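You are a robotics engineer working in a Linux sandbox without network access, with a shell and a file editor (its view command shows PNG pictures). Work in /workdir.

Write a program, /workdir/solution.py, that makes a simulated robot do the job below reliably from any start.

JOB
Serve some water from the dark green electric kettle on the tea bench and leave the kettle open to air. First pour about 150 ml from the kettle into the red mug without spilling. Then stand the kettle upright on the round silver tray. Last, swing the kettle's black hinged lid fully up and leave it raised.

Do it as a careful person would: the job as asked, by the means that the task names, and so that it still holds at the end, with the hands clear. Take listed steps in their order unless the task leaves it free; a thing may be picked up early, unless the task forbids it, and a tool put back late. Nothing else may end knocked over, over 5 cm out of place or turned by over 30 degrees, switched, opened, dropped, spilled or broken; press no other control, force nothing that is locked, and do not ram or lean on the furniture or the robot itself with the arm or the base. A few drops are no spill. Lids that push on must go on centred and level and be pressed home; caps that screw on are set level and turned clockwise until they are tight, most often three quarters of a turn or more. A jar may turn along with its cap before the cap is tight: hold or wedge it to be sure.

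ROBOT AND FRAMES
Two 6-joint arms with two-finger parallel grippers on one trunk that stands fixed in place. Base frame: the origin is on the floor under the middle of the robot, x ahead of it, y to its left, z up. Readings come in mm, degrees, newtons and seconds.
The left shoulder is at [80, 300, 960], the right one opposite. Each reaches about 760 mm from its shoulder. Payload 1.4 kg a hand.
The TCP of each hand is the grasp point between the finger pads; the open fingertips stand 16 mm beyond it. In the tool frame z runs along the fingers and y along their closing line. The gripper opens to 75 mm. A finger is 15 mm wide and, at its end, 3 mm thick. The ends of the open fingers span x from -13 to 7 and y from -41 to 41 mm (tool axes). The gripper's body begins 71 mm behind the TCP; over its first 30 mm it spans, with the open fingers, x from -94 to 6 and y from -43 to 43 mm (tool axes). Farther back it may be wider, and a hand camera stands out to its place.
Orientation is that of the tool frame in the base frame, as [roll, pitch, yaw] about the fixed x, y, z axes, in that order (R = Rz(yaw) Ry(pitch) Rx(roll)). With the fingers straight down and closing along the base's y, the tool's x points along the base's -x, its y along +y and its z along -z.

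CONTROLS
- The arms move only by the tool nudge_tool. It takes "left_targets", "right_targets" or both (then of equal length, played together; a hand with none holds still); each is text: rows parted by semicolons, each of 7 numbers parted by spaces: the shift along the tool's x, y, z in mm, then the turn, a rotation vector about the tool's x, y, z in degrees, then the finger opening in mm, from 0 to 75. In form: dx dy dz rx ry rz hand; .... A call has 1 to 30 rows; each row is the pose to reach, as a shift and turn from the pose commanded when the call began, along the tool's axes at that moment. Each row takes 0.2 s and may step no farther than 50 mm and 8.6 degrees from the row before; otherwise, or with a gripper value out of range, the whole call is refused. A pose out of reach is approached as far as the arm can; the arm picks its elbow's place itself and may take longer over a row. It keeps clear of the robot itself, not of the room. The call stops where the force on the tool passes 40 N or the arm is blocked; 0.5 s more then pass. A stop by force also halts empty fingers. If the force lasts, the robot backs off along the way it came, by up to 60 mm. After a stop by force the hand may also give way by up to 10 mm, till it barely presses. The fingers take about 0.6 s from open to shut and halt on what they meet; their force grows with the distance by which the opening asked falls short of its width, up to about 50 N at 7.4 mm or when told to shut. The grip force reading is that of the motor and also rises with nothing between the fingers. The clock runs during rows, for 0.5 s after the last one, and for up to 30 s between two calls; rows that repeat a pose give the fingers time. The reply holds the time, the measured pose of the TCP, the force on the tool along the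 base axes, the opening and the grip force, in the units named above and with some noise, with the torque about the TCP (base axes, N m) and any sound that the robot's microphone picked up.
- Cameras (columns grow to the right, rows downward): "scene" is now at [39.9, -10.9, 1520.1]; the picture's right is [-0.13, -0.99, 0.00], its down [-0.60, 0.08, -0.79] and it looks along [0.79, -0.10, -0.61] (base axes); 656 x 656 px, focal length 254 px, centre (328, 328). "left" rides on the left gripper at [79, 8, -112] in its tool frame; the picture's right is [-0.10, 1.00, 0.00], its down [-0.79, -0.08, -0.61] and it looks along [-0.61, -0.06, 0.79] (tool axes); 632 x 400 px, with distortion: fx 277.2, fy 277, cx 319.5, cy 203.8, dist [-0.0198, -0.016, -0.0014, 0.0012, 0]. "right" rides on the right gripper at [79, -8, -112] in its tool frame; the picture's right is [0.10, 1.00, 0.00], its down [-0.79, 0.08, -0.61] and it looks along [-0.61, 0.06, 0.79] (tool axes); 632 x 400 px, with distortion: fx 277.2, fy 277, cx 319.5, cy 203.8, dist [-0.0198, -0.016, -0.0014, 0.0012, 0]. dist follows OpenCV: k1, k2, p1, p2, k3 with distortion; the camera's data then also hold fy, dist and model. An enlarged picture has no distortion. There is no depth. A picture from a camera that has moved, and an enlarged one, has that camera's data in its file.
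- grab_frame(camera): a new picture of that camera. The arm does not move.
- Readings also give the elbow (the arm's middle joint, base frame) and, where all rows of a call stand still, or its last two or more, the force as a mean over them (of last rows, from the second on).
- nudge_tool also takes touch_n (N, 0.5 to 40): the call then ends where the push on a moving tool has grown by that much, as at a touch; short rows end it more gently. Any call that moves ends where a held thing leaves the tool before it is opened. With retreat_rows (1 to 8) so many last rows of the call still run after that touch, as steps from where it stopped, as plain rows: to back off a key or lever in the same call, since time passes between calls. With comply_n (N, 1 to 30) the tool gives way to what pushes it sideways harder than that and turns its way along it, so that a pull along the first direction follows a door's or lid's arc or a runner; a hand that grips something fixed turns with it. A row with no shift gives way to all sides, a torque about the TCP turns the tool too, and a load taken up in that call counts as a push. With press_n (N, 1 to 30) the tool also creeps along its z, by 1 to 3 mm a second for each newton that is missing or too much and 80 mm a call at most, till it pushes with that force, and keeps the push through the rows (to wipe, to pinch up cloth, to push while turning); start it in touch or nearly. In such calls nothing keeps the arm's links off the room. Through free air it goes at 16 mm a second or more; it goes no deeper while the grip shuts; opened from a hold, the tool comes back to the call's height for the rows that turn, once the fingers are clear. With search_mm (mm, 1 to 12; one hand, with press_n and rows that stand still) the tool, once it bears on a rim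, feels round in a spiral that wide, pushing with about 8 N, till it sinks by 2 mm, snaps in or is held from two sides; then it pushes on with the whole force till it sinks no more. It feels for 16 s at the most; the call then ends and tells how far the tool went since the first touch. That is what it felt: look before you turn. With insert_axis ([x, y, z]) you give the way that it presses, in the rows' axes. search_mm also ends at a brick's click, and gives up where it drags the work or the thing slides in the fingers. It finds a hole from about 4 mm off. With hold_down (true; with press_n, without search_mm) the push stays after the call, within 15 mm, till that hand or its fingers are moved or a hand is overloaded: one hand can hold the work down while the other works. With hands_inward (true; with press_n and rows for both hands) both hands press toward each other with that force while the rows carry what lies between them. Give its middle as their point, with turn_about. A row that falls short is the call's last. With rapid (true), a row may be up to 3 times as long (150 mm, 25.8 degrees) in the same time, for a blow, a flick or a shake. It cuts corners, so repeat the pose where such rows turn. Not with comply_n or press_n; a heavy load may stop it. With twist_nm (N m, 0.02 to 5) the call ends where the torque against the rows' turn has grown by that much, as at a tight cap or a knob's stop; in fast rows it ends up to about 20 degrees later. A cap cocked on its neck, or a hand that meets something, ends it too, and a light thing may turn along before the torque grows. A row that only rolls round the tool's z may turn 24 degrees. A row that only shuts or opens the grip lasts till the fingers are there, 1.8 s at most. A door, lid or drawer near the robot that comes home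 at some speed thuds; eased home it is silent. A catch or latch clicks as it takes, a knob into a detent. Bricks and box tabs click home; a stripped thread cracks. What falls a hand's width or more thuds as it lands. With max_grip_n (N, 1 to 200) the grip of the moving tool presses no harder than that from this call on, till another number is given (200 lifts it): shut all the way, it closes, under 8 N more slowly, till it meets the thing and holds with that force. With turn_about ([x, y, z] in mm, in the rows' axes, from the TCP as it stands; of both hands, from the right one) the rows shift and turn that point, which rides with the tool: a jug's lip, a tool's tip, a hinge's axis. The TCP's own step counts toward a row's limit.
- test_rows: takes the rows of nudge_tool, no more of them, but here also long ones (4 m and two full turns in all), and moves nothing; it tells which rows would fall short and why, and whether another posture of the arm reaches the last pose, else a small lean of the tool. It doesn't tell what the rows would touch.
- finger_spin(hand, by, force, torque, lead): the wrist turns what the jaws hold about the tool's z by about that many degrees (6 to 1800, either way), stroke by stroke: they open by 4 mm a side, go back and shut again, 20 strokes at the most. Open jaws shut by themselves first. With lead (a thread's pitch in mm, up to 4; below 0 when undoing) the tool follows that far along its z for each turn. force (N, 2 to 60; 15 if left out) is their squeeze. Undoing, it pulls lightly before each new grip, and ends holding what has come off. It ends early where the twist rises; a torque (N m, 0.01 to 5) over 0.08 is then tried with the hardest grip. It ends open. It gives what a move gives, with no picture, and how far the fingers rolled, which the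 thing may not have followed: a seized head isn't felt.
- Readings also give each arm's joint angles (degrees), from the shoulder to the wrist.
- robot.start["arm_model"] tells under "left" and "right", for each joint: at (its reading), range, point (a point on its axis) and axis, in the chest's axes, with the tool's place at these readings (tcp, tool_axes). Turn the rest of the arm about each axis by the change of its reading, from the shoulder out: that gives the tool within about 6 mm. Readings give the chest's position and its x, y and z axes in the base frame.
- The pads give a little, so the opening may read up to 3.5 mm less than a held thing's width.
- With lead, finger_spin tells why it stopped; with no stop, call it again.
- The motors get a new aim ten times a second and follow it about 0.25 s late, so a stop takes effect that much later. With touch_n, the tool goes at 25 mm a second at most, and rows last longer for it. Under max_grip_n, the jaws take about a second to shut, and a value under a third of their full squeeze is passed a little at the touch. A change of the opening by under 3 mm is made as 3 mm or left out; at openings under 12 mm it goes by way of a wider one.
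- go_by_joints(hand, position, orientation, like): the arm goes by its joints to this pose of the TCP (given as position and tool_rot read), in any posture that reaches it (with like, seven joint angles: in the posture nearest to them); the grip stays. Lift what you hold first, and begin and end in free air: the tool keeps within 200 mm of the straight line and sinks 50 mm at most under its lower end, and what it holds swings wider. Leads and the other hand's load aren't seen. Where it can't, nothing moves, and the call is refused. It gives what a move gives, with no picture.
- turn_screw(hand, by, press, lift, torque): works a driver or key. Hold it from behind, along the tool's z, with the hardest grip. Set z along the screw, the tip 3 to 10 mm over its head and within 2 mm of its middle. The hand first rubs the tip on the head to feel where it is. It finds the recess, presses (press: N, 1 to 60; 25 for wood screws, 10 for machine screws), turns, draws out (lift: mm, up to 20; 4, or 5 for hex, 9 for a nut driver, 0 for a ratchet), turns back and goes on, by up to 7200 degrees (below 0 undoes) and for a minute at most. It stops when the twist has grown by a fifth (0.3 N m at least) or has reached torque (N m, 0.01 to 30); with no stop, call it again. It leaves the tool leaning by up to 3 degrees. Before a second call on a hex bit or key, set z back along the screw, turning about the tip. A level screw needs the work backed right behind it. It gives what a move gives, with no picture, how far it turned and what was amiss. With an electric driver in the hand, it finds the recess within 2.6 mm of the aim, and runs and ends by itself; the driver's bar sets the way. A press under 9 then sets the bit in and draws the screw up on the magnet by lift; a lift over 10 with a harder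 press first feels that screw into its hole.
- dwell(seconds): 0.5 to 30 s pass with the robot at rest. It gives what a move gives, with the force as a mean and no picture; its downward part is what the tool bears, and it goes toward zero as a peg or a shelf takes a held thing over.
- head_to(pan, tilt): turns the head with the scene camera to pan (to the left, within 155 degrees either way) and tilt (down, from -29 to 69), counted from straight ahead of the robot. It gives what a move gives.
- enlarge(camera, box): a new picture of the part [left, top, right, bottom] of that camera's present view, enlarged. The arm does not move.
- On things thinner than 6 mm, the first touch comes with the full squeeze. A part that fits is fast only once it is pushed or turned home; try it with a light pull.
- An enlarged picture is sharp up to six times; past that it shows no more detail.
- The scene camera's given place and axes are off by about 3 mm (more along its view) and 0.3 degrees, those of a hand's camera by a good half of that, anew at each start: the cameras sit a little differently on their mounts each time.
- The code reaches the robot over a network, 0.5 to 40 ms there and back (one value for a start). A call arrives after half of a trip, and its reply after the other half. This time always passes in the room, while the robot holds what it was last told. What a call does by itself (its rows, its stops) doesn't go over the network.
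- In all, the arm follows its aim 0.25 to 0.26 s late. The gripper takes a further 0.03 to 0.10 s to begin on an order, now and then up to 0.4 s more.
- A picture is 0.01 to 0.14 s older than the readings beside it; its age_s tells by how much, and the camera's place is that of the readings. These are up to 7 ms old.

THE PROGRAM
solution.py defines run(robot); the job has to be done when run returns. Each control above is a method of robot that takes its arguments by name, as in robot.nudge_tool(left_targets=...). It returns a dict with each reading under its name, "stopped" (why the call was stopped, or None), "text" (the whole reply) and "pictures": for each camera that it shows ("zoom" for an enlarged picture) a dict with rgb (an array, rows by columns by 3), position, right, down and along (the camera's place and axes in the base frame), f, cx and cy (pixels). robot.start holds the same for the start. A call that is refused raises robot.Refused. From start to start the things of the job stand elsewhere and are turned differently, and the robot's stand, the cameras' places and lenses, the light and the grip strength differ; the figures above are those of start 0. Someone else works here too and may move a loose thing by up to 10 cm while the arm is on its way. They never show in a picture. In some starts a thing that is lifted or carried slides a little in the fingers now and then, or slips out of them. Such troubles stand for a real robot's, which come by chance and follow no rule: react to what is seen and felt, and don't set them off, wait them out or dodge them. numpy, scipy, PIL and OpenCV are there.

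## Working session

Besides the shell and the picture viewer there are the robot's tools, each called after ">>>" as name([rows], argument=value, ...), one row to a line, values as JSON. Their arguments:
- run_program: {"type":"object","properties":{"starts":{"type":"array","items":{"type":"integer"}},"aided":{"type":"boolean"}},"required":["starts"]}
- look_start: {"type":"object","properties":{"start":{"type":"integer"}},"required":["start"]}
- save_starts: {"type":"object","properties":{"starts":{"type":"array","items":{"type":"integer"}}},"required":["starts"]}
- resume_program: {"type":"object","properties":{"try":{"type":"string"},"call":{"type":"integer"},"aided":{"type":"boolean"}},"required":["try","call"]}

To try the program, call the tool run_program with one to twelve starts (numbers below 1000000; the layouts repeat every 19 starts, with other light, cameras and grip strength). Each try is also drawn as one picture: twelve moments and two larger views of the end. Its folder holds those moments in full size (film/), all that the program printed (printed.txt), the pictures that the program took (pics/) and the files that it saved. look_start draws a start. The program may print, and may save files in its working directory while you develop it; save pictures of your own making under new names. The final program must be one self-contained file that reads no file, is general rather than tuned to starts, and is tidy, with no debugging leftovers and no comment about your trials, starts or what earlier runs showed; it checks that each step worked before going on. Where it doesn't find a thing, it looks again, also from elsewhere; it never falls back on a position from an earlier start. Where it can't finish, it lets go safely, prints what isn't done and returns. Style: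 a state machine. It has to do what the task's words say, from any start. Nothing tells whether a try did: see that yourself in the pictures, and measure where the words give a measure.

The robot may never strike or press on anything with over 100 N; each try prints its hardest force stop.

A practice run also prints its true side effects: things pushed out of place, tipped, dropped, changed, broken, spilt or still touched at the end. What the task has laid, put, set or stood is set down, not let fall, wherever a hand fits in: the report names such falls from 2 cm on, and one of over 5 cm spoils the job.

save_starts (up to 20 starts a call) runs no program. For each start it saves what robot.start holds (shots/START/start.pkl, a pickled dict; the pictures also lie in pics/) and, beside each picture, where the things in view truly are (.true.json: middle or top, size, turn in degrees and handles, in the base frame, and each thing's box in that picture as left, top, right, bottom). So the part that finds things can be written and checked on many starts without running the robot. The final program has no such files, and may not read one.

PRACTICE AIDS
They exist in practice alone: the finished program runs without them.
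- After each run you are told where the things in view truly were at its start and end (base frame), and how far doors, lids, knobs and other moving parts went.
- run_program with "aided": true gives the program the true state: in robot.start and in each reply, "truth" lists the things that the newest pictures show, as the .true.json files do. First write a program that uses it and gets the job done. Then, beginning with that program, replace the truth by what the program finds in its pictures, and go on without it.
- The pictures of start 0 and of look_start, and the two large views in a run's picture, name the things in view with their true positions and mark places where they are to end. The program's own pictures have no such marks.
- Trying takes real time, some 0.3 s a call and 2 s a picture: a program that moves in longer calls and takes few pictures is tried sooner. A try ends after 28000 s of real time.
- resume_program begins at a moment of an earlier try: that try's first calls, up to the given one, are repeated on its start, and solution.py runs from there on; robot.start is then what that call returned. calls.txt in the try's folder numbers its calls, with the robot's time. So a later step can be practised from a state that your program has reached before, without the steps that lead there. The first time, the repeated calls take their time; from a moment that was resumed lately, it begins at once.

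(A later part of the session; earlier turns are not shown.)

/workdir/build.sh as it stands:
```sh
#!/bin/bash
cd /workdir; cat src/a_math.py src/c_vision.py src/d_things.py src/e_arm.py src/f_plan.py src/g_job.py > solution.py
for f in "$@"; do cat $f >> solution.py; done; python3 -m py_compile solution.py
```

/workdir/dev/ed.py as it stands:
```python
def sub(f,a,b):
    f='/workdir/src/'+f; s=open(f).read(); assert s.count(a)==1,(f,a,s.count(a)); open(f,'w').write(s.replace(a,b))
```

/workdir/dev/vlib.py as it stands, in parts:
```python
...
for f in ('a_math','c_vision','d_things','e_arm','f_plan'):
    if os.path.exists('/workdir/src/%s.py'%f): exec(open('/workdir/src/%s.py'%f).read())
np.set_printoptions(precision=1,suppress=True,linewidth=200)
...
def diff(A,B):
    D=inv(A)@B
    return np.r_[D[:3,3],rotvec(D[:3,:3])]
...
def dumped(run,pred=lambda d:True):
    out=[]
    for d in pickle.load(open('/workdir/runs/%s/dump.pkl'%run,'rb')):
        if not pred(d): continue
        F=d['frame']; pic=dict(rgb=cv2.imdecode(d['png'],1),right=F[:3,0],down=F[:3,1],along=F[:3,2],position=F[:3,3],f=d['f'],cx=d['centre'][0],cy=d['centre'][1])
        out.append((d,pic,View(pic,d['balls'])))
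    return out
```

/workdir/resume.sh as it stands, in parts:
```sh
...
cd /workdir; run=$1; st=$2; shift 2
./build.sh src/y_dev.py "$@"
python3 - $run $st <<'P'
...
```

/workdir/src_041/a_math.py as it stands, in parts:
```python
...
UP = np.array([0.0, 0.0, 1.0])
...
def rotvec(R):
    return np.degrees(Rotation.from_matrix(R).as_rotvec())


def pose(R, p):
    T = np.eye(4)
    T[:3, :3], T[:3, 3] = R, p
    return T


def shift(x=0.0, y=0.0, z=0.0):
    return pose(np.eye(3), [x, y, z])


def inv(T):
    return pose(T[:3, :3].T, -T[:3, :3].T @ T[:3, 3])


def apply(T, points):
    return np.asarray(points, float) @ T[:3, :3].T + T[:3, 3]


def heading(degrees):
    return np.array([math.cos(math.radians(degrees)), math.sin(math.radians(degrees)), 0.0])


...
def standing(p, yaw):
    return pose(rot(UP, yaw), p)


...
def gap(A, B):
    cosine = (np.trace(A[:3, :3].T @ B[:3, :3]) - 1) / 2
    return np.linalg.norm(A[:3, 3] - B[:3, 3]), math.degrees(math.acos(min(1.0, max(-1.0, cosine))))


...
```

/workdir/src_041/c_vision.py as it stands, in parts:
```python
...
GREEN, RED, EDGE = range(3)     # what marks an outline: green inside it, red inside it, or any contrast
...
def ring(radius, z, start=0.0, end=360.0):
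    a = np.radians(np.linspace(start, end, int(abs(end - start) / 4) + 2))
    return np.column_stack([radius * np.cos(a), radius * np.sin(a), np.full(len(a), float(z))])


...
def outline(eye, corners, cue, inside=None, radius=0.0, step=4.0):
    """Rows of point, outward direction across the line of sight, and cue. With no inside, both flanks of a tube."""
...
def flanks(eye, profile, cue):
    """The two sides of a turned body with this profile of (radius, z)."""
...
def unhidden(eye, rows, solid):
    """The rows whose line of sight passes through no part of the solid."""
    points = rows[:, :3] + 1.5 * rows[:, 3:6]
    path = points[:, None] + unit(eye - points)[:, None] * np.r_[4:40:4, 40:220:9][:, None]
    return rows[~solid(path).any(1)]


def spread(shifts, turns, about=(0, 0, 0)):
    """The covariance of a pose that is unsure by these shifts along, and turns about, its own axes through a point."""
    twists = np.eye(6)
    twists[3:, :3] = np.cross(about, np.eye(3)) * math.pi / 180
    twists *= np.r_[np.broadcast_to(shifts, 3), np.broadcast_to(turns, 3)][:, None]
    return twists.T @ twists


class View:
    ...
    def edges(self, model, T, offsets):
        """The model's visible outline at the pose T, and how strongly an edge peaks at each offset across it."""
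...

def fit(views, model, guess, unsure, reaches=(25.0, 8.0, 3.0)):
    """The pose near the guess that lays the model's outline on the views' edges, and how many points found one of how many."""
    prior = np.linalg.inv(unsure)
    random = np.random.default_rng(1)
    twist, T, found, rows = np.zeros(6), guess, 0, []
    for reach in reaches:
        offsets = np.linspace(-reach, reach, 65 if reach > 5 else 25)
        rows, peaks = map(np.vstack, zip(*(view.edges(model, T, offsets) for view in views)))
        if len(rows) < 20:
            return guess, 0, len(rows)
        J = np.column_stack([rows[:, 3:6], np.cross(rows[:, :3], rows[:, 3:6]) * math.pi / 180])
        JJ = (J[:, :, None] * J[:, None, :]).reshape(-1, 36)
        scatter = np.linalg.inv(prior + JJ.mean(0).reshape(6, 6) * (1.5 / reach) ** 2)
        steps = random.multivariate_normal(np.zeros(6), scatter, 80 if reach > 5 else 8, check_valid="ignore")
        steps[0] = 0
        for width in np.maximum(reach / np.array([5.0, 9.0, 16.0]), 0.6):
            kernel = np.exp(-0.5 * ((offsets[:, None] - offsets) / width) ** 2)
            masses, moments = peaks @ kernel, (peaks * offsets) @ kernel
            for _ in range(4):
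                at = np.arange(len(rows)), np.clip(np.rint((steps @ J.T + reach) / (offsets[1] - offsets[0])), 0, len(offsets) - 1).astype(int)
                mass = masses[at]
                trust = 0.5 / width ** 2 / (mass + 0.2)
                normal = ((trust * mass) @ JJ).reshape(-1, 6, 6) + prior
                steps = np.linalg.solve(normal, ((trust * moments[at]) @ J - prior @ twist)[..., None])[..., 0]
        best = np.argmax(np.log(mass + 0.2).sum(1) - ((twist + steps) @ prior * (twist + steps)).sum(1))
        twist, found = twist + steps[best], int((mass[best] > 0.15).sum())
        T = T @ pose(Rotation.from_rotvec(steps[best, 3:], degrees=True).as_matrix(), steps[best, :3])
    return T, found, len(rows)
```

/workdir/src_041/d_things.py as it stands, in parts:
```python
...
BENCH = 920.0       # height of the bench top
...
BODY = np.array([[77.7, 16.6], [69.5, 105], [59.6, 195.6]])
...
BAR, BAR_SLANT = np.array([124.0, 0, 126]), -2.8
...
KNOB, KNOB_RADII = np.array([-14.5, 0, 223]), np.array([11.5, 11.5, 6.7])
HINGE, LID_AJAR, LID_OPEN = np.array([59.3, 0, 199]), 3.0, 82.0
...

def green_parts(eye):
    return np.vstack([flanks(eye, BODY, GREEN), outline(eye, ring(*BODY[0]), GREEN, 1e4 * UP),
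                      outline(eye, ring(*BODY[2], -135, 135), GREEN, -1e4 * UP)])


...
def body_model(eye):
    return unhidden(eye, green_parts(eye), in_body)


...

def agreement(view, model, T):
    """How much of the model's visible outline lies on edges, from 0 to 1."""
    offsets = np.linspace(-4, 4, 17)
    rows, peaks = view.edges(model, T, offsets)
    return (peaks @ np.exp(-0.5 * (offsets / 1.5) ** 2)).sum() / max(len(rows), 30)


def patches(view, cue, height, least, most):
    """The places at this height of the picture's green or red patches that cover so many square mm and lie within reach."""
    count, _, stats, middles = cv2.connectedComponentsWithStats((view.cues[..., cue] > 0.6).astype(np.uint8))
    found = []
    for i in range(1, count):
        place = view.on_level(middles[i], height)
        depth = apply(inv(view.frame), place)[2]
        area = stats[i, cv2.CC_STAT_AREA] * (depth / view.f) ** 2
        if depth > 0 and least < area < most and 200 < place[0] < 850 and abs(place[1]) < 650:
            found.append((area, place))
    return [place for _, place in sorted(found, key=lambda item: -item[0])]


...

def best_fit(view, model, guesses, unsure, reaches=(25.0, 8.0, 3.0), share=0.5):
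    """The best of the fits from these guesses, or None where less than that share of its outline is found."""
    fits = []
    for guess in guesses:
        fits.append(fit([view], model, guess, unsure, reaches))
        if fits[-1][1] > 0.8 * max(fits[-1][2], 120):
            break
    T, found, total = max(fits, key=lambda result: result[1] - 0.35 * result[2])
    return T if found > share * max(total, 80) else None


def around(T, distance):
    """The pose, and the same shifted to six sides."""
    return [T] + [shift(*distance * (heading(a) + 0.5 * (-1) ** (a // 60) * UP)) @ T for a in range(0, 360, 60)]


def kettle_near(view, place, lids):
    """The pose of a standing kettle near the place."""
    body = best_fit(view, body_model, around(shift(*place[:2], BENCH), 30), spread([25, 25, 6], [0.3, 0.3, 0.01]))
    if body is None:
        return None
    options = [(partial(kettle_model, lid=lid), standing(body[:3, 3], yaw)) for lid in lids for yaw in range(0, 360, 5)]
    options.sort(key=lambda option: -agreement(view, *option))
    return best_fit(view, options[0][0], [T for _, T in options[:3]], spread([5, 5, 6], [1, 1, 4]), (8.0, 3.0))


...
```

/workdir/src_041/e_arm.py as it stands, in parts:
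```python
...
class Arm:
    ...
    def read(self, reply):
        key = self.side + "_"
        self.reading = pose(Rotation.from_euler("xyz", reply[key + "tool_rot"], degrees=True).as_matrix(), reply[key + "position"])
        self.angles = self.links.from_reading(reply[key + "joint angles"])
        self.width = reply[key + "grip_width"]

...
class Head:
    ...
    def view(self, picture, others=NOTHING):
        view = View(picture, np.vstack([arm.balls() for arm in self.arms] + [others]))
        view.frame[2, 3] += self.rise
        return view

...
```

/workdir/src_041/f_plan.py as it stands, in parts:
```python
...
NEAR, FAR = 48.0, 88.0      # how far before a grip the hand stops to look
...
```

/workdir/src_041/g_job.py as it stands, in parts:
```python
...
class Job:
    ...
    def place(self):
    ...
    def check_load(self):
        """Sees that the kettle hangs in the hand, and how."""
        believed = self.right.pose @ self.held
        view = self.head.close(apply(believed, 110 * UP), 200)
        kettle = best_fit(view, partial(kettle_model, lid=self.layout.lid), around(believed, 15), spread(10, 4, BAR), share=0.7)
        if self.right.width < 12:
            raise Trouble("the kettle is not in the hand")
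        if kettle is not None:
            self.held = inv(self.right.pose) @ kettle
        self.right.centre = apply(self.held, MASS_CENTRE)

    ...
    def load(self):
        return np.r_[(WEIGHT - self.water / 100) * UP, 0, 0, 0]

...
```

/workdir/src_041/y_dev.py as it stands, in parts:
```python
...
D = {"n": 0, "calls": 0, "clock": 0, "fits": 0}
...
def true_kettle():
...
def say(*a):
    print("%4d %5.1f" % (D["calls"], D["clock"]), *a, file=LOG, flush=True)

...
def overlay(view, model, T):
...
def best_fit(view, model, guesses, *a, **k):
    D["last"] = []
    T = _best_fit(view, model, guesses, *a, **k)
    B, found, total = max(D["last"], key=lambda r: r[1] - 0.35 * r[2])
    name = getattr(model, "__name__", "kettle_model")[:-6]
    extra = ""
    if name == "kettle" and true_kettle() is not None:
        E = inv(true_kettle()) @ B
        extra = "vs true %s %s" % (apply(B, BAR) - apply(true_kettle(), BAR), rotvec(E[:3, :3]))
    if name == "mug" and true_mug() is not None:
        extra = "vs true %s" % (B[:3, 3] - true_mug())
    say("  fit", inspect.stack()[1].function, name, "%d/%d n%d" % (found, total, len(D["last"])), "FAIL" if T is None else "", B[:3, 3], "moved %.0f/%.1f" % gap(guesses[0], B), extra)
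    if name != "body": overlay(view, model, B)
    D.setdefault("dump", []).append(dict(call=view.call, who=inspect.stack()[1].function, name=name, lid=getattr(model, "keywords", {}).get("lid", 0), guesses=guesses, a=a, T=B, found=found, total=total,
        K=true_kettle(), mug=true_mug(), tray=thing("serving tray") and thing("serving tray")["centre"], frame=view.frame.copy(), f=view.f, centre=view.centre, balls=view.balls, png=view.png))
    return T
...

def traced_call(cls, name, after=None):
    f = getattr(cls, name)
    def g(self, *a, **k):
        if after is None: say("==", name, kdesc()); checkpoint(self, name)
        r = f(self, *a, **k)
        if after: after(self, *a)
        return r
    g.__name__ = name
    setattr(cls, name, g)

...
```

View /tmp/m.png

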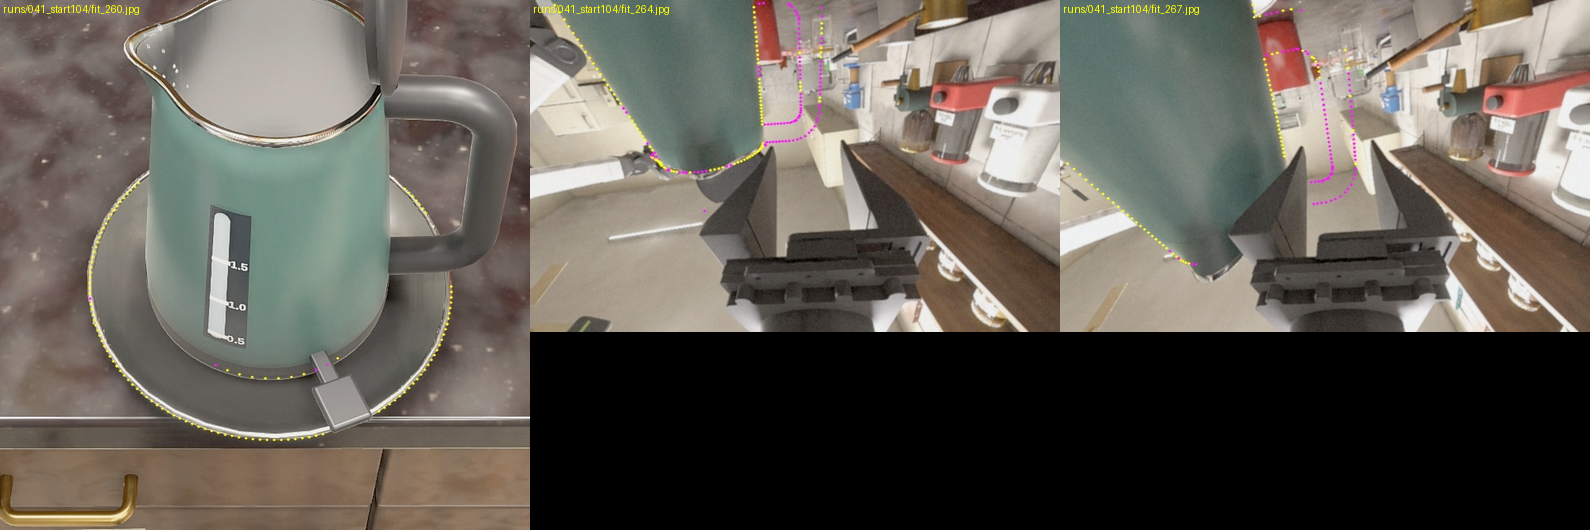

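```bash
cd /workdir && cat > dev/kn.py <<'E'
import sys
exec(open('/workdir/dev/vlib.py').read())
if len(sys.argv)>2: exec(open(sys.argv[2]).read())
bad=n=0; E=[]; t=time.time()
for run in sorted(r.split('/')[-2] for p in sys.argv[1].split(',') for r in glob.glob('/workdir/runs/%s*/dump.pkl'%p)):
    last=None
    for d,pic,v in dumped(run,lambda d:d['name']=='body' and d['K'] is not None):
        if last is not None and gap(last,d['K'])[0]<1 and gap(last,d['K'])[1]<1 and d['call']-lc<12: continue
        last,lc=d['K'],d['call']
        K=kettle_near(v,d['guesses'][0][:3,3],(0.0,LID_OPEN) if d['K'][2,3]>922 else (0.0,)); n+=1
        if K is None or gap(K,d['K'])[1]>4 or gap(K,d['K'])[0]>16:
            bad+=1; print(run,d['call'],None if K is None else diff(d['K'],K),'body',(d['T']-d['K'])[:3,3],d['found'],d['total'])
        else: E.append(diff(d['K'],K))
print(n,'views',bad,'bad','sd',np.std(E,0),'%.1fs each'%((time.time()-t)/n))
E
python3 dev/kn.py 035,036,041
```

```text
036_start9 478 [ -1.4  -8.3  10.6  -0.4  -0.1 107.3] body [-7.5  3.3  9.9] 170 197
041_start104 258 [ -1.3 -17.5   5.1  -1.5   1.1 106.6] body [-16.    4.    6.2] 176 216
041_start104 277 [ -1.  -17.4   4.5  -1.9   1.1 106. ] body [-15.6   3.8   5.5] 177 217
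041_start104 291 [ -1.  -17.3   4.5  -1.9   1.1 106. ] body [-15.8   3.9   5.7] 176 217
041_start104 306 [ -1.  -17.2   4.4  -1.9   1.1 106. ] body [-15.6   3.8   5.6] 176 217
041_start104 319 [ -1.1 -17.5   4.8  -1.7   1.1 106.3] body [-16.2   4.    6.3] 179 217
041_start104 336 [ -1.  -17.3   4.4  -1.9   1.1 106.1] body [-15.7   3.8   5.7] 178 217
041_start104 356 [ -1.  -17.2   4.4  -1.9   1.1 106. ] body [-15.6   3.8   5.6] 178 217
109 views 8 bad sd [2.6 2.9 1.7 0.4 0.4 0.5] 1.3s each
```

```bash
cd /workdir && cat > /tmp/v1.py <<'E'
def green_parts(eye, span=135):
    return np.vstack([flanks(eye, BODY, GREEN), outline(eye, ring(*BODY[0]), GREEN, 1e4 * UP),
                      outline(eye, ring(*BODY[2], -span, span), GREEN, -1e4 * UP)])
def body_model(eye):
    return unhidden(eye, green_parts(eye, 180), in_body)
def evidence(view, model, T, width):
    offsets = np.linspace(-2.5 * width, 2.5 * width, 17)
    rows, peaks = view.edges(model, T, offsets)
    return (peaks @ np.exp(-0.5 * (offsets / width) ** 2)).sum() - 0.25 * len(rows)
MARG=[]
def kettle_near(view, place, lids):
    body = best_fit(view, body_model, around(shift(*place[:2], BENCH), 30), spread([25, 25, 6], [0.3, 0.3, 0.01]))
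    if body is None:
        return None
    fits = []
    for lid in lids:
        model = partial(kettle_model, lid=lid)
        scores = np.array([evidence(view, model, standing(body[:3, 3], yaw), 2.5) for yaw in range(0, 360, 5)])
        tops = np.flatnonzero((scores >= np.roll(scores, 1)) & (scores >= np.roll(scores, -1)))
        fits += [(*fit([view], model, standing(body[:3, 3], 5 * i), spread([8, 8, 6], [0.5, 0.5, 4]), (12.0, 6.0, 3.0)),rank) for rank,i in enumerate(tops[np.argsort(-scores[tops])[:4]])]
    T, found, total, rank = max(fits, key=lambda result: result[1] - 0.35 * result[2])
    MARG.append((found/total, rank, found-.35*total, max(f-.35*t for B,f,t,_ in fits if gap(B,T)[1]>10), np.linalg.norm((body-T)[:3,3])))
    return T
import atexit
atexit.register(lambda: print(np.round(np.percentile(MARG,[0,5,50,95,100],axis=0)*100)/100, min(m[2]-m[3] for m in MARG)) or print([round(100*m[0]) for m in sorted(MARG)[:8]]))
E
python3 dev/kn.py 035,036,041 /tmp/v1.py
```

```text
109 views 0 bad sd [2.4 3.1 1.6 0.3 0.4 0.5] 1.9s each
[[  0.8   0.  213.4 107.8   0.5]
 [  0.8   0.  227.5 114.2   1. ]
 [  0.8   0.  250.4 138.2   5.7]
 [  0.9   0.  280.  164.5  10.9]
 [  0.9   2.  291.4 182.8  14.2]] 61.30000000000001
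[77, 78, 78, 79, 79, 79, 79, 80]
```

```bash
cd /workdir && python3 - <<'E'
exec(open('/workdir/dev/ed.py').read())
f='d_things.py'
sub(f,'''def green_parts(eye):
    return np.vstack([flanks(eye, BODY, GREEN), outline(eye, ring(*BODY[0]), GREEN, 1e4 * UP),
                      outline(eye, ring(*BODY[2], -135, 135), GREEN, -1e4 * UP)])''','''def green_parts(eye, span=135):
    return np.vstack([flanks(eye, BODY, GREEN), outline(eye, ring(*BODY[0]), GREEN, 1e4 * UP),
                      outline(eye, ring(*BODY[2], -span, span), GREEN, -1e4 * UP)])''')
sub(f,'unhidden(eye, green_parts(eye), in_body)','unhidden(eye, green_parts(eye, 180), in_body)')
s=open('/workdir/src/'+f).read()
a=s.index('def agreement('); b=s.index('def patches(')
s=s[:a]+'''def evidence(view, model, T, width=1.5):
    """How many more of the model's visible points lie on edges than would by chance."""
    offsets = np.linspace(-2.5 * width, 2.5 * width, 17)
    rows, peaks = view.edges(model, T, offsets)
    return (peaks @ np.exp(-0.5 * (offsets / width) ** 2)).sum() - 0.25 * len(rows)


'''+s[b:]
a=s.index('def best_fit('); b=s.index('def around(')
s=s[:a]+'''def best_of(fits, share):
    """The pose of the best fit, or None where less than that share of its outline is found."""
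    T, found, total = max(fits, key=lambda result: result[1] - 0.35 * result[2])
    return T if found > share * max(total, 80) else None


def best_fit(view, model, guesses, unsure, share=0.5):
    fits = []
    for guess in guesses:
        fits.append(fit([view], model, guess, unsure))
        if fits[-1][1] > 0.8 * max(fits[-1][2], 120):
            break
    return best_of(fits, share)


'''+s[b:]
a=s.index('    options = [(partial(kettle_model')
s=s[:a]+'''    fits, poses = [], np.array([standing(body[:3, 3], yaw) for yaw in range(0, 360, 5)])
    for model in (partial(kettle_model, lid=lid) for lid in lids):
        scores = np.array([evidence(view, model, T, 2.5) for T in poses])
        tops = np.flatnonzero((scores >= np.roll(scores, 1)) & (scores >= np.roll(scores, -1)))
        fits += [fit([view], model, T, spread([8, 8, 6], [0.5, 0.5, 4]), (12.0, 6.0, 3.0)) for T in poses[tops[np.argsort(-scores[tops])[:4]]]]
    return best_of(fits, 0.6)


def lid_angle(view, kettle, most=LID_OPEN + 2):
    return max(range(int(most) + 1), key=lambda lid: evidence(view, partial(lid_model, lid=lid), kettle))
'''
open('/workdir/src/'+f,'w').write(s)
sub('y_dev.py','''def traced_call(''','''_kettle_near = kettle_near
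def kettle_near(view, place, lids):
    T = _kettle_near(view, place, lids); K = true_kettle()
    say("  NEAR", "None" if T is None else T[:3, 3], "" if T is None or K is None else "vs true %s %s" % ((T - K)[:3, 3], rotvec((inv(K) @ T)[:3, :3])), T is not None and len(lids) > 1 and "lid %d" % lid_angle(view, T))
    if T is not None: overlay(view, partial(kettle_model, lid=lid_angle(view, T)), T)
    return T

def traced_call(''')
E
cat >> dev/vlib.py <<'E'
def agreement(view, model, T):
    offsets = np.linspace(-4, 4, 17)
    rows, peaks = view.edges(model, T, offsets)
    return (peaks @ np.exp(-0.5 * (offsets / 1.5) ** 2)).sum() / max(len(rows), 30)
E
cat > /tmp/c.py <<'E'
exec(open('/workdir/dev/vlib.py').read())
import re
for run in sorted(r.split('/')[-2] for p in ('035','036_start3','036_start18','041') for r in glob.glob('/workdir/runs/%s*/dump.pkl'%p)):
    L=[l.split() for l in open('/workdir/runs/%s/log.txt'%run) if ' lid ' in l and 'trueK' in l]
    true=lambda c:[l[-1] for l in L if int(l[0])<=c][-1]
    o=[]
    for d,pic,v in dumped(run,lambda d:d['K'] is not None and d['K'][2,3]>922 and (d['name']=='body' or d['who']=='lid_in_hand'))[-5:]:
        K=kettle_near(v,d['guesses'][0][:3,3],(0.0,LID_OPEN)) if d['name']=='body' else d['T']
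        most=84 if d['name']=='body' else 30
        o.append('%s%s:%d/%d'%(d['name'][0],true(d['call']),lid_angle(v,K,most),max(range(most+1),key=lambda a:agreement(v,partial(lid_model,lid=a),K))))
    print(run,*o)
E
python3 /tmp/c.py;  python3 mont.py /tmp/m.png 3 530 0.8 runs/041_start107/fit_032.jpg runs/041_start97/fit_028.jpg runs/041_start100/fit_011.jpg
```

```text
035_start0 b-0.0:0/0 b2.8:2/2 b81.9:82/82
035_start3
035_start7 b-0.0:0/0 b2.9:3/2 b81.8:83/83
036_start18 b2.9:2/2 b2.9:1/1 b2.9:2/2 b2.9:2/2 b82.0:83/83
036_start3 b2.9:2/2 b2.9:2/2 b2.9:2/2 b2.9:2/2 b75.8:77/77
041_start100 b-0.0:0/0 b2.9:2/2 k14.2:15/15 b81.9:82/80
041_start104 b82.0:82/82 b82.0:83/82 b82.0:82/82 b82.0:82/83 b82.0:82/82
041_start107 b-0.0:0/0 k0.1:0/0 b2.9:2/2 k14.2:16/16 b82.0:82/82
041_start96 b-0.0:0/0 k0.1:2/2 b2.9:2/1 k14.2:15/15 b82.0:84/84
041_start97 b-0.0:0/0 k5.4:2/3 b2.8:1/1 k14.0:16/16 b81.9:82/82
041_start98 b-0.0:0/0 b2.9:2/1 k14.6:15/15 b82.0:83/83
```

View /tmp/m.png

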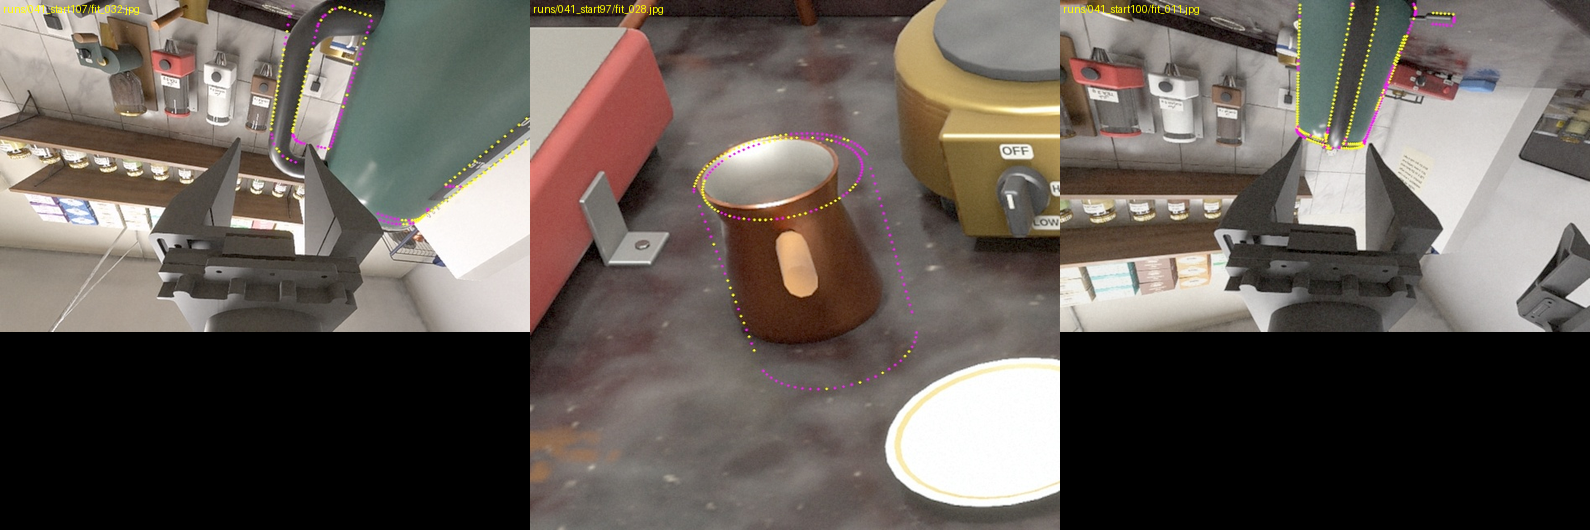

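```bash
cd /workdir && cat > dev/lu.py <<'E'
exec(open('/workdir/dev/vlib.py').read())
from collections import defaultdict
sh=defaultdict(list); V=[]
for run in sorted(r.split('/')[-2] for p in ('035','036','038','040','041') for r in glob.glob('/workdir/runs/%s*/dump.pkl'%p)):
    for d in pickle.load(open('/workdir/runs/%s/dump.pkl'%run,'rb')):
        sh[d['who'],d['name']].append(d['found']/max(1,d['total']))
    if run[:3] in('038','040','041'): V+=[(run,*x) for x in dumped(run,lambda d:d['who']=='line_up' and gap(d['T'],d['K'])[1]<30)]
for k,r in sh.items(): print(k,len(r),np.round(100*np.sort(r)[:9]).astype(int),round(np.median(r),2))
def sc(v,m,T): return evidence(v,m,T,0.9)
def polish(v,m,g,U,n=2):
    out=[]
    for G in g:
        r=fit([v],m,G,U); out.append(r)
        if r[1]>0.8*max(r[2],120): break
    b=max(out,key=lambda r:r[1]-.35*r[2])
    for i in range(n): b=max([b,fit([v],m,b[0],U,(12.,6.,3.))],key=lambda r:r[1]-.35*r[2])
    return b[0]
def allfit(v,m,g,U,reaches):
    out=[fit([v],m,G,U,reaches) for G in g]
    return max(out,key=lambda r:sc(v,m,r[0]))[0]
variants={'now':lambda v,m,g,U:best_fit(v,m,g,U,0),'polish':polish,'all':lambda v,m,g,U:allfit(v,m,g,U,(25.,8.,3.)),'all4':lambda v,m,g,U:allfit(v,m,g,U,(25.,12.,6.,3.)),'all12':lambda v,m,g,U:allfit(v,m,g,U,(12.,6.,3.)),'all25':lambda v,m,g,U:allfit(v,m,g,U,(25.,10.,8.,5.,3.,2.))}
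R=defaultdict(list); TT=defaultdict(float)
for run,d,pic,v in V:
    m=partial(kettle_model,lid=d['lid']); res={}
    for k,f in variants.items():
        t=time.time(); res[k]=f(v,m,d['guesses'],d['a'][0]); TT[k]+=time.time()-t
    best=max(res.values(),key=lambda T:sc(v,m,T)); P=KNOB if apply(inv(best),v.frame[:3,3])[0]<10 else BAR
    for k,T in res.items(): R[k].append((np.linalg.norm(apply(T,P)-apply(best,P)),sc(v,m,best)-sc(v,m,T)))
for k,r in R.items():
    r=np.array(r); print(k,'err',np.percentile(r[:,0],[50,80,90,100]),'loss',np.percentile(r[:,1],[50,80,90,100]),'%.2fs'%(TT[k]/len(r)))
E
python3 dev/lu.py
```

```text
('kettle_near', 'body') 116 [71 71 71 72 72 73 74 74 74] 0.81
('kettle_near', 'kettle') 116 [66 67 68 68 68 68 68 68 73] 0.83
('find_mug', 'mug') 149 [43 45 81 84 86 86 86 87 88] 0.92
('find_tray', 'tray') 150 [36 38 44 49 87 89 89 90 91] 0.98
('grasp', 'kettle') 144 [62 67 68 69 71 71 72 73 73] 0.82
('check_load', 'kettle') 26 [50 58 78 84 84 84 85 85 86] 0.88
('mug_in', 'mug') 421 [77 80 80 80 80 80 80 81 81] 0.89
('pour', 'kettle') 405 [54 56 58 70 75 75 76 76 77] 0.84
('line_up', 'kettle') 92 [45 47 48 49 49 50 50 51 51] 0.81
('lid_in_hand', 'kettle') 14 [79 80 80 81 81 82 83 83 85] 0.83
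now err [ 0.4  2.4  6.3 17.8] loss [ 1.4  3.1  4.7 10.4] 0.21s
polish err [ 0.4  2.3  6.6 23.7] loss [ 1.3  3.2  5.  10.4] 0.28s
all err [ 0.2  0.6  1.1 14.9] loss [0.4 1.1 1.5 9.4] 0.40s
all4 err [ 0.2  1.1  4.1 18.3] loss [ 0.5  1.5  2.6 29.2] 0.51s
all12 err [ 0.2  1.2  5.1 23.8] loss [ 0.6  1.9  3.7 56.2] 0.38s
all25 err [0.2 0.6 1.8 6.7] loss [0.2 0.9 1.2 2.7] 0.61s
```

```bash
cd /workdir && python3 - <<'E'
exec(open('/workdir/dev/ed.py').read())
f='c_vision.py'
s=open('/workdir/src/'+f).read()
a=s.index('def fit(')
s=s[:a]+'''def evidence(view, model, T, width=1.5):
    """How many more of the model's visible points lie on edges than would by chance."""
    offsets = np.linspace(-2.5 * width, 2.5 * width, 17)
    rows, peaks = view.edges(model, T, offsets)
    return (peaks @ np.exp(-0.5 * (offsets / width) ** 2)).sum() - 0.25 * len(rows)


def fit(view, model, guess, unsure, reaches=(25.0, 10.0, 6.0, 3.0, 3.0)):
    """The pose near the guess that lays the model's outline on the view's edges: its evidence, the share found, and the pose."""
    prior = np.linalg.inv(unsure)
    random = np.random.default_rng(1)
    twist, T, share = np.zeros(6), guess, 0.0
    for reach in reaches:
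        offsets = np.linspace(-reach, reach, 65 if reach > 5 else 25)
        rows, peaks = view.edges(model, T, offsets)
        if len(rows) < 20:
            return -math.inf, 0.0, guess
'''+s[s.index('        J = np.column_stack([rows[:, 3:6], np.cross',a):]
open('/workdir/src/'+f,'w').write(s)
sub(f,'twist, found = twist + steps[best], int((mass[best] > 0.15).sum())','twist, share = twist + steps[best], (mass[best] > 0.15).sum() / max(len(rows), 80)')
sub(f,'    return T, found, len(rows)\n','''    return evidence(view, model, T, 0.9), share, T


def best_of(fits, least):
    """The pose of the best fit, or None where too small a share of its outline is found."""
    _, share, T = max(fits, key=lambda result: result[0])
    return T if share > least else None


def best_fit(view, model, guesses, unsure, least=0.62):
    return best_of([fit(view, model, guess, unsure) for guess in guesses], least)


def around(T, distance):
    """The pose, and the same shifted to six sides."""
    return [T] + [shift(*distance * (heading(a) + 0.5 * (-1) ** (a // 60) * UP)) @ T for a in range(0, 360, 60)]
''')
f='d_things.py'
s=open('/workdir/src/'+f).read()
s=s[:s.index('def evidence(')]+s[s.index('def patches('):]
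s=s[:s.index('def best_of(')]+s[s.index('def kettle_near('):]
s=s.replace('fit([view], model','fit(view, model').replace('[0.3, 0.3, 0.01]))\n    if body','[0.3, 0.3, 0.01]), 0.5)\n    if body')
open('/workdir/src/'+f,'w').write(s)
sub('g_job.py','share=0.7)','0.72)')
f='y_dev.py'
sub(f,'''    B, found, total = max(D["last"], key=lambda r: r[1] - 0.35 * r[2])
''','''    ev, share, B = max(D["last"], key=lambda r: r[0]); found, total = round(100 * share), 100
''')
sub(f,'"%d/%d n%d" % (found, total, len(D["last"]))','"%d/%d ev%.0f" % (found, total, ev)')
E
cat > dev/lu.py <<'E'
exec(open('/workdir/dev/vlib.py').read())
from collections import defaultdict
V=[]
for run in sorted(r.split('/')[-2] for p in ('036_start4','036_start9','038','040','041') for r in glob.glob('/workdir/runs/%s*/dump.pkl'%p)):
    V+=[(run,*x) for x in dumped(run,lambda d:d['who'] in('line_up','grasp') and gap(d['T'],d['K'])[1]<30 and (d['who']=='line_up' or d['K'][2,3]<922))]
variants=[(25.,8.,3.),(25.,10.,6.,3.,3.),(25.,10.,8.,5.,3.,2.),(25.,10.,8.,6.,3.),(20.,10.,8.,5.,3.)]
R=defaultdict(list); TT=defaultdict(float)
for run,d,pic,v in V:
    m=partial(kettle_model,lid=d['lid']); res={}
    for k in variants:
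        t=time.time(); res[k]=max((fit(v,m,g,d['a'][0],k) for g in d['guesses']),key=lambda r:r[0]); TT[k]+=time.time()-t
    ev,sh,best=max(res.values(),key=lambda r:r[0]); P=KNOB if apply(inv(best),v.frame[:3,3])[0]<10 else BAR
    for k,(e,s,T) in res.items(): R[k].append((np.linalg.norm(apply(T,P)-apply(best,P)),ev-e,100*s))
for k,r in R.items():
    r=np.array(r); print(k,'err',np.percentile(r[:,0],[50,80,90,97,100]),'loss',np.percentile(r[:,1],[50,90,100]),'share',np.percentile(r[:,2],[0,3,50]),'%.2fs'%(TT[k]/len(r)))
E
python3 dev/lu.py & python3 dev/kn.py 036_start9,041; wait
```

```text
53 views 0 bad sd [2.1 3.6 1.7 0.2 0.3 0.3] 3.6s each
(25.0, 8.0, 3.0) err [ 0.2  0.9  2.   5.4 14. ] loss [ 0.5  1.8 10.6] share [62.7 69.2 82.5] 0.47s
(25.0, 10.0, 6.0, 3.0, 3.0) err [0.2 0.6 2.4 5.3 6.2] loss [0.3 1.3 9.1] share [63.4 70.1 83. ] 0.66s
(25.0, 10.0, 8.0, 5.0, 3.0, 2.0) err [ 0.2  0.7  1.4  5.7 24.6] loss [0.5 1.3 3.4] share [65.1 70.5 83.9] 0.70s
(25.0, 10.0, 8.0, 6.0, 3.0) err [ 0.2  0.5  1.   6.  25.1] loss [0.4 1.1 2.4] share [65.6 70.3 82.8] 0.71s
(20.0, 10.0, 8.0, 5.0, 3.0) err [ 0.2  0.5  1.5  5.7 13.3] loss [0.4 1.  2.8] share [67.9 69.9 82.3] 0.65s
```

```bash
cd /workdir; ls; wc -l src/*; cat build.sh; cat sm; cat lg
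```

```text
__pycache__
build.sh
dev
geo.py
lg
mont.py
pics
resume.sh
runs
shots
sm
solution.py
src
src_028
src_034
src_037
src_041
start0
  191 src/a_math.py
  171 src/c_vision.py
  183 src/d_things.py
  209 src/e_arm.py
  230 src/f_plan.py
  417 src/g_job.py
   58 src/x_truth.py
  181 src/y_dev.py
 1640 total
#!/bin/bash
cd /workdir; cat src/a_math.py src/c_vision.py src/d_things.py src/e_arm.py src/f_plan.py src/g_job.py > solution.py
for f in "$@"; do cat $f >> solution.py; done; python3 -m py_compile solution.py
#!/usr/bin/env python3
import sys,re,glob
for pat in sys.argv[1:]:
  for r in sorted(glob.glob('/workdir/runs/'+pat+'*')):
    try: L=open(r+'/log.txt').read().splitlines()
    except OSError: continue
    st=[l.split()[3][:4] for l in L if ' == ' in l and 'survey' not in l and 'prepare' not in l]
    fits=[(int(m[2])/max(1,int(m[3])),l.split()[0],m[1]) for l in L for m in [re.search(r'fit (\w+) \w+ (\d+)/(\d+)',l)] if m]
    w=[l for l in L if 'WATER' in l]
    sp=[list(map(float,re.search(r'spout \[([^]]*)\]',l)[1].split())) for l in w if 'spout' in l and float(re.search(r'tilt ([\d.]+)',l)[1])>60]
    ext=' '.join('%d..%d'%(min(c),max(c)) for c in zip(*sp))
    print(r.split('/')[-1],'L%d'%(int(r.split('start')[-1])%19),' '.join(st),'| pours',len(w),w and re.search(r'tilt [\d.]+',w[-1])[0],ext,'| tugs',sum('TUG' in l for l in L),'| minfit %.2f@%s %s'%min(fits),'|',re.sub(r' +',' ',L[-1]))
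#!/bin/bash
# lg RUN [pattern] : short log
grep -v "  mv \|fit mug_in\|fit pour\|kettle_near body\|correct" /workdir/runs/$1/log.txt | grep -E "${2:-.}" | sed -E 's/ +/ /g; s/\[ /[/g; s/dq \[[^]]*\]//; s/load \[[^]]*\]//' | cut -c1-${3:-170}
```

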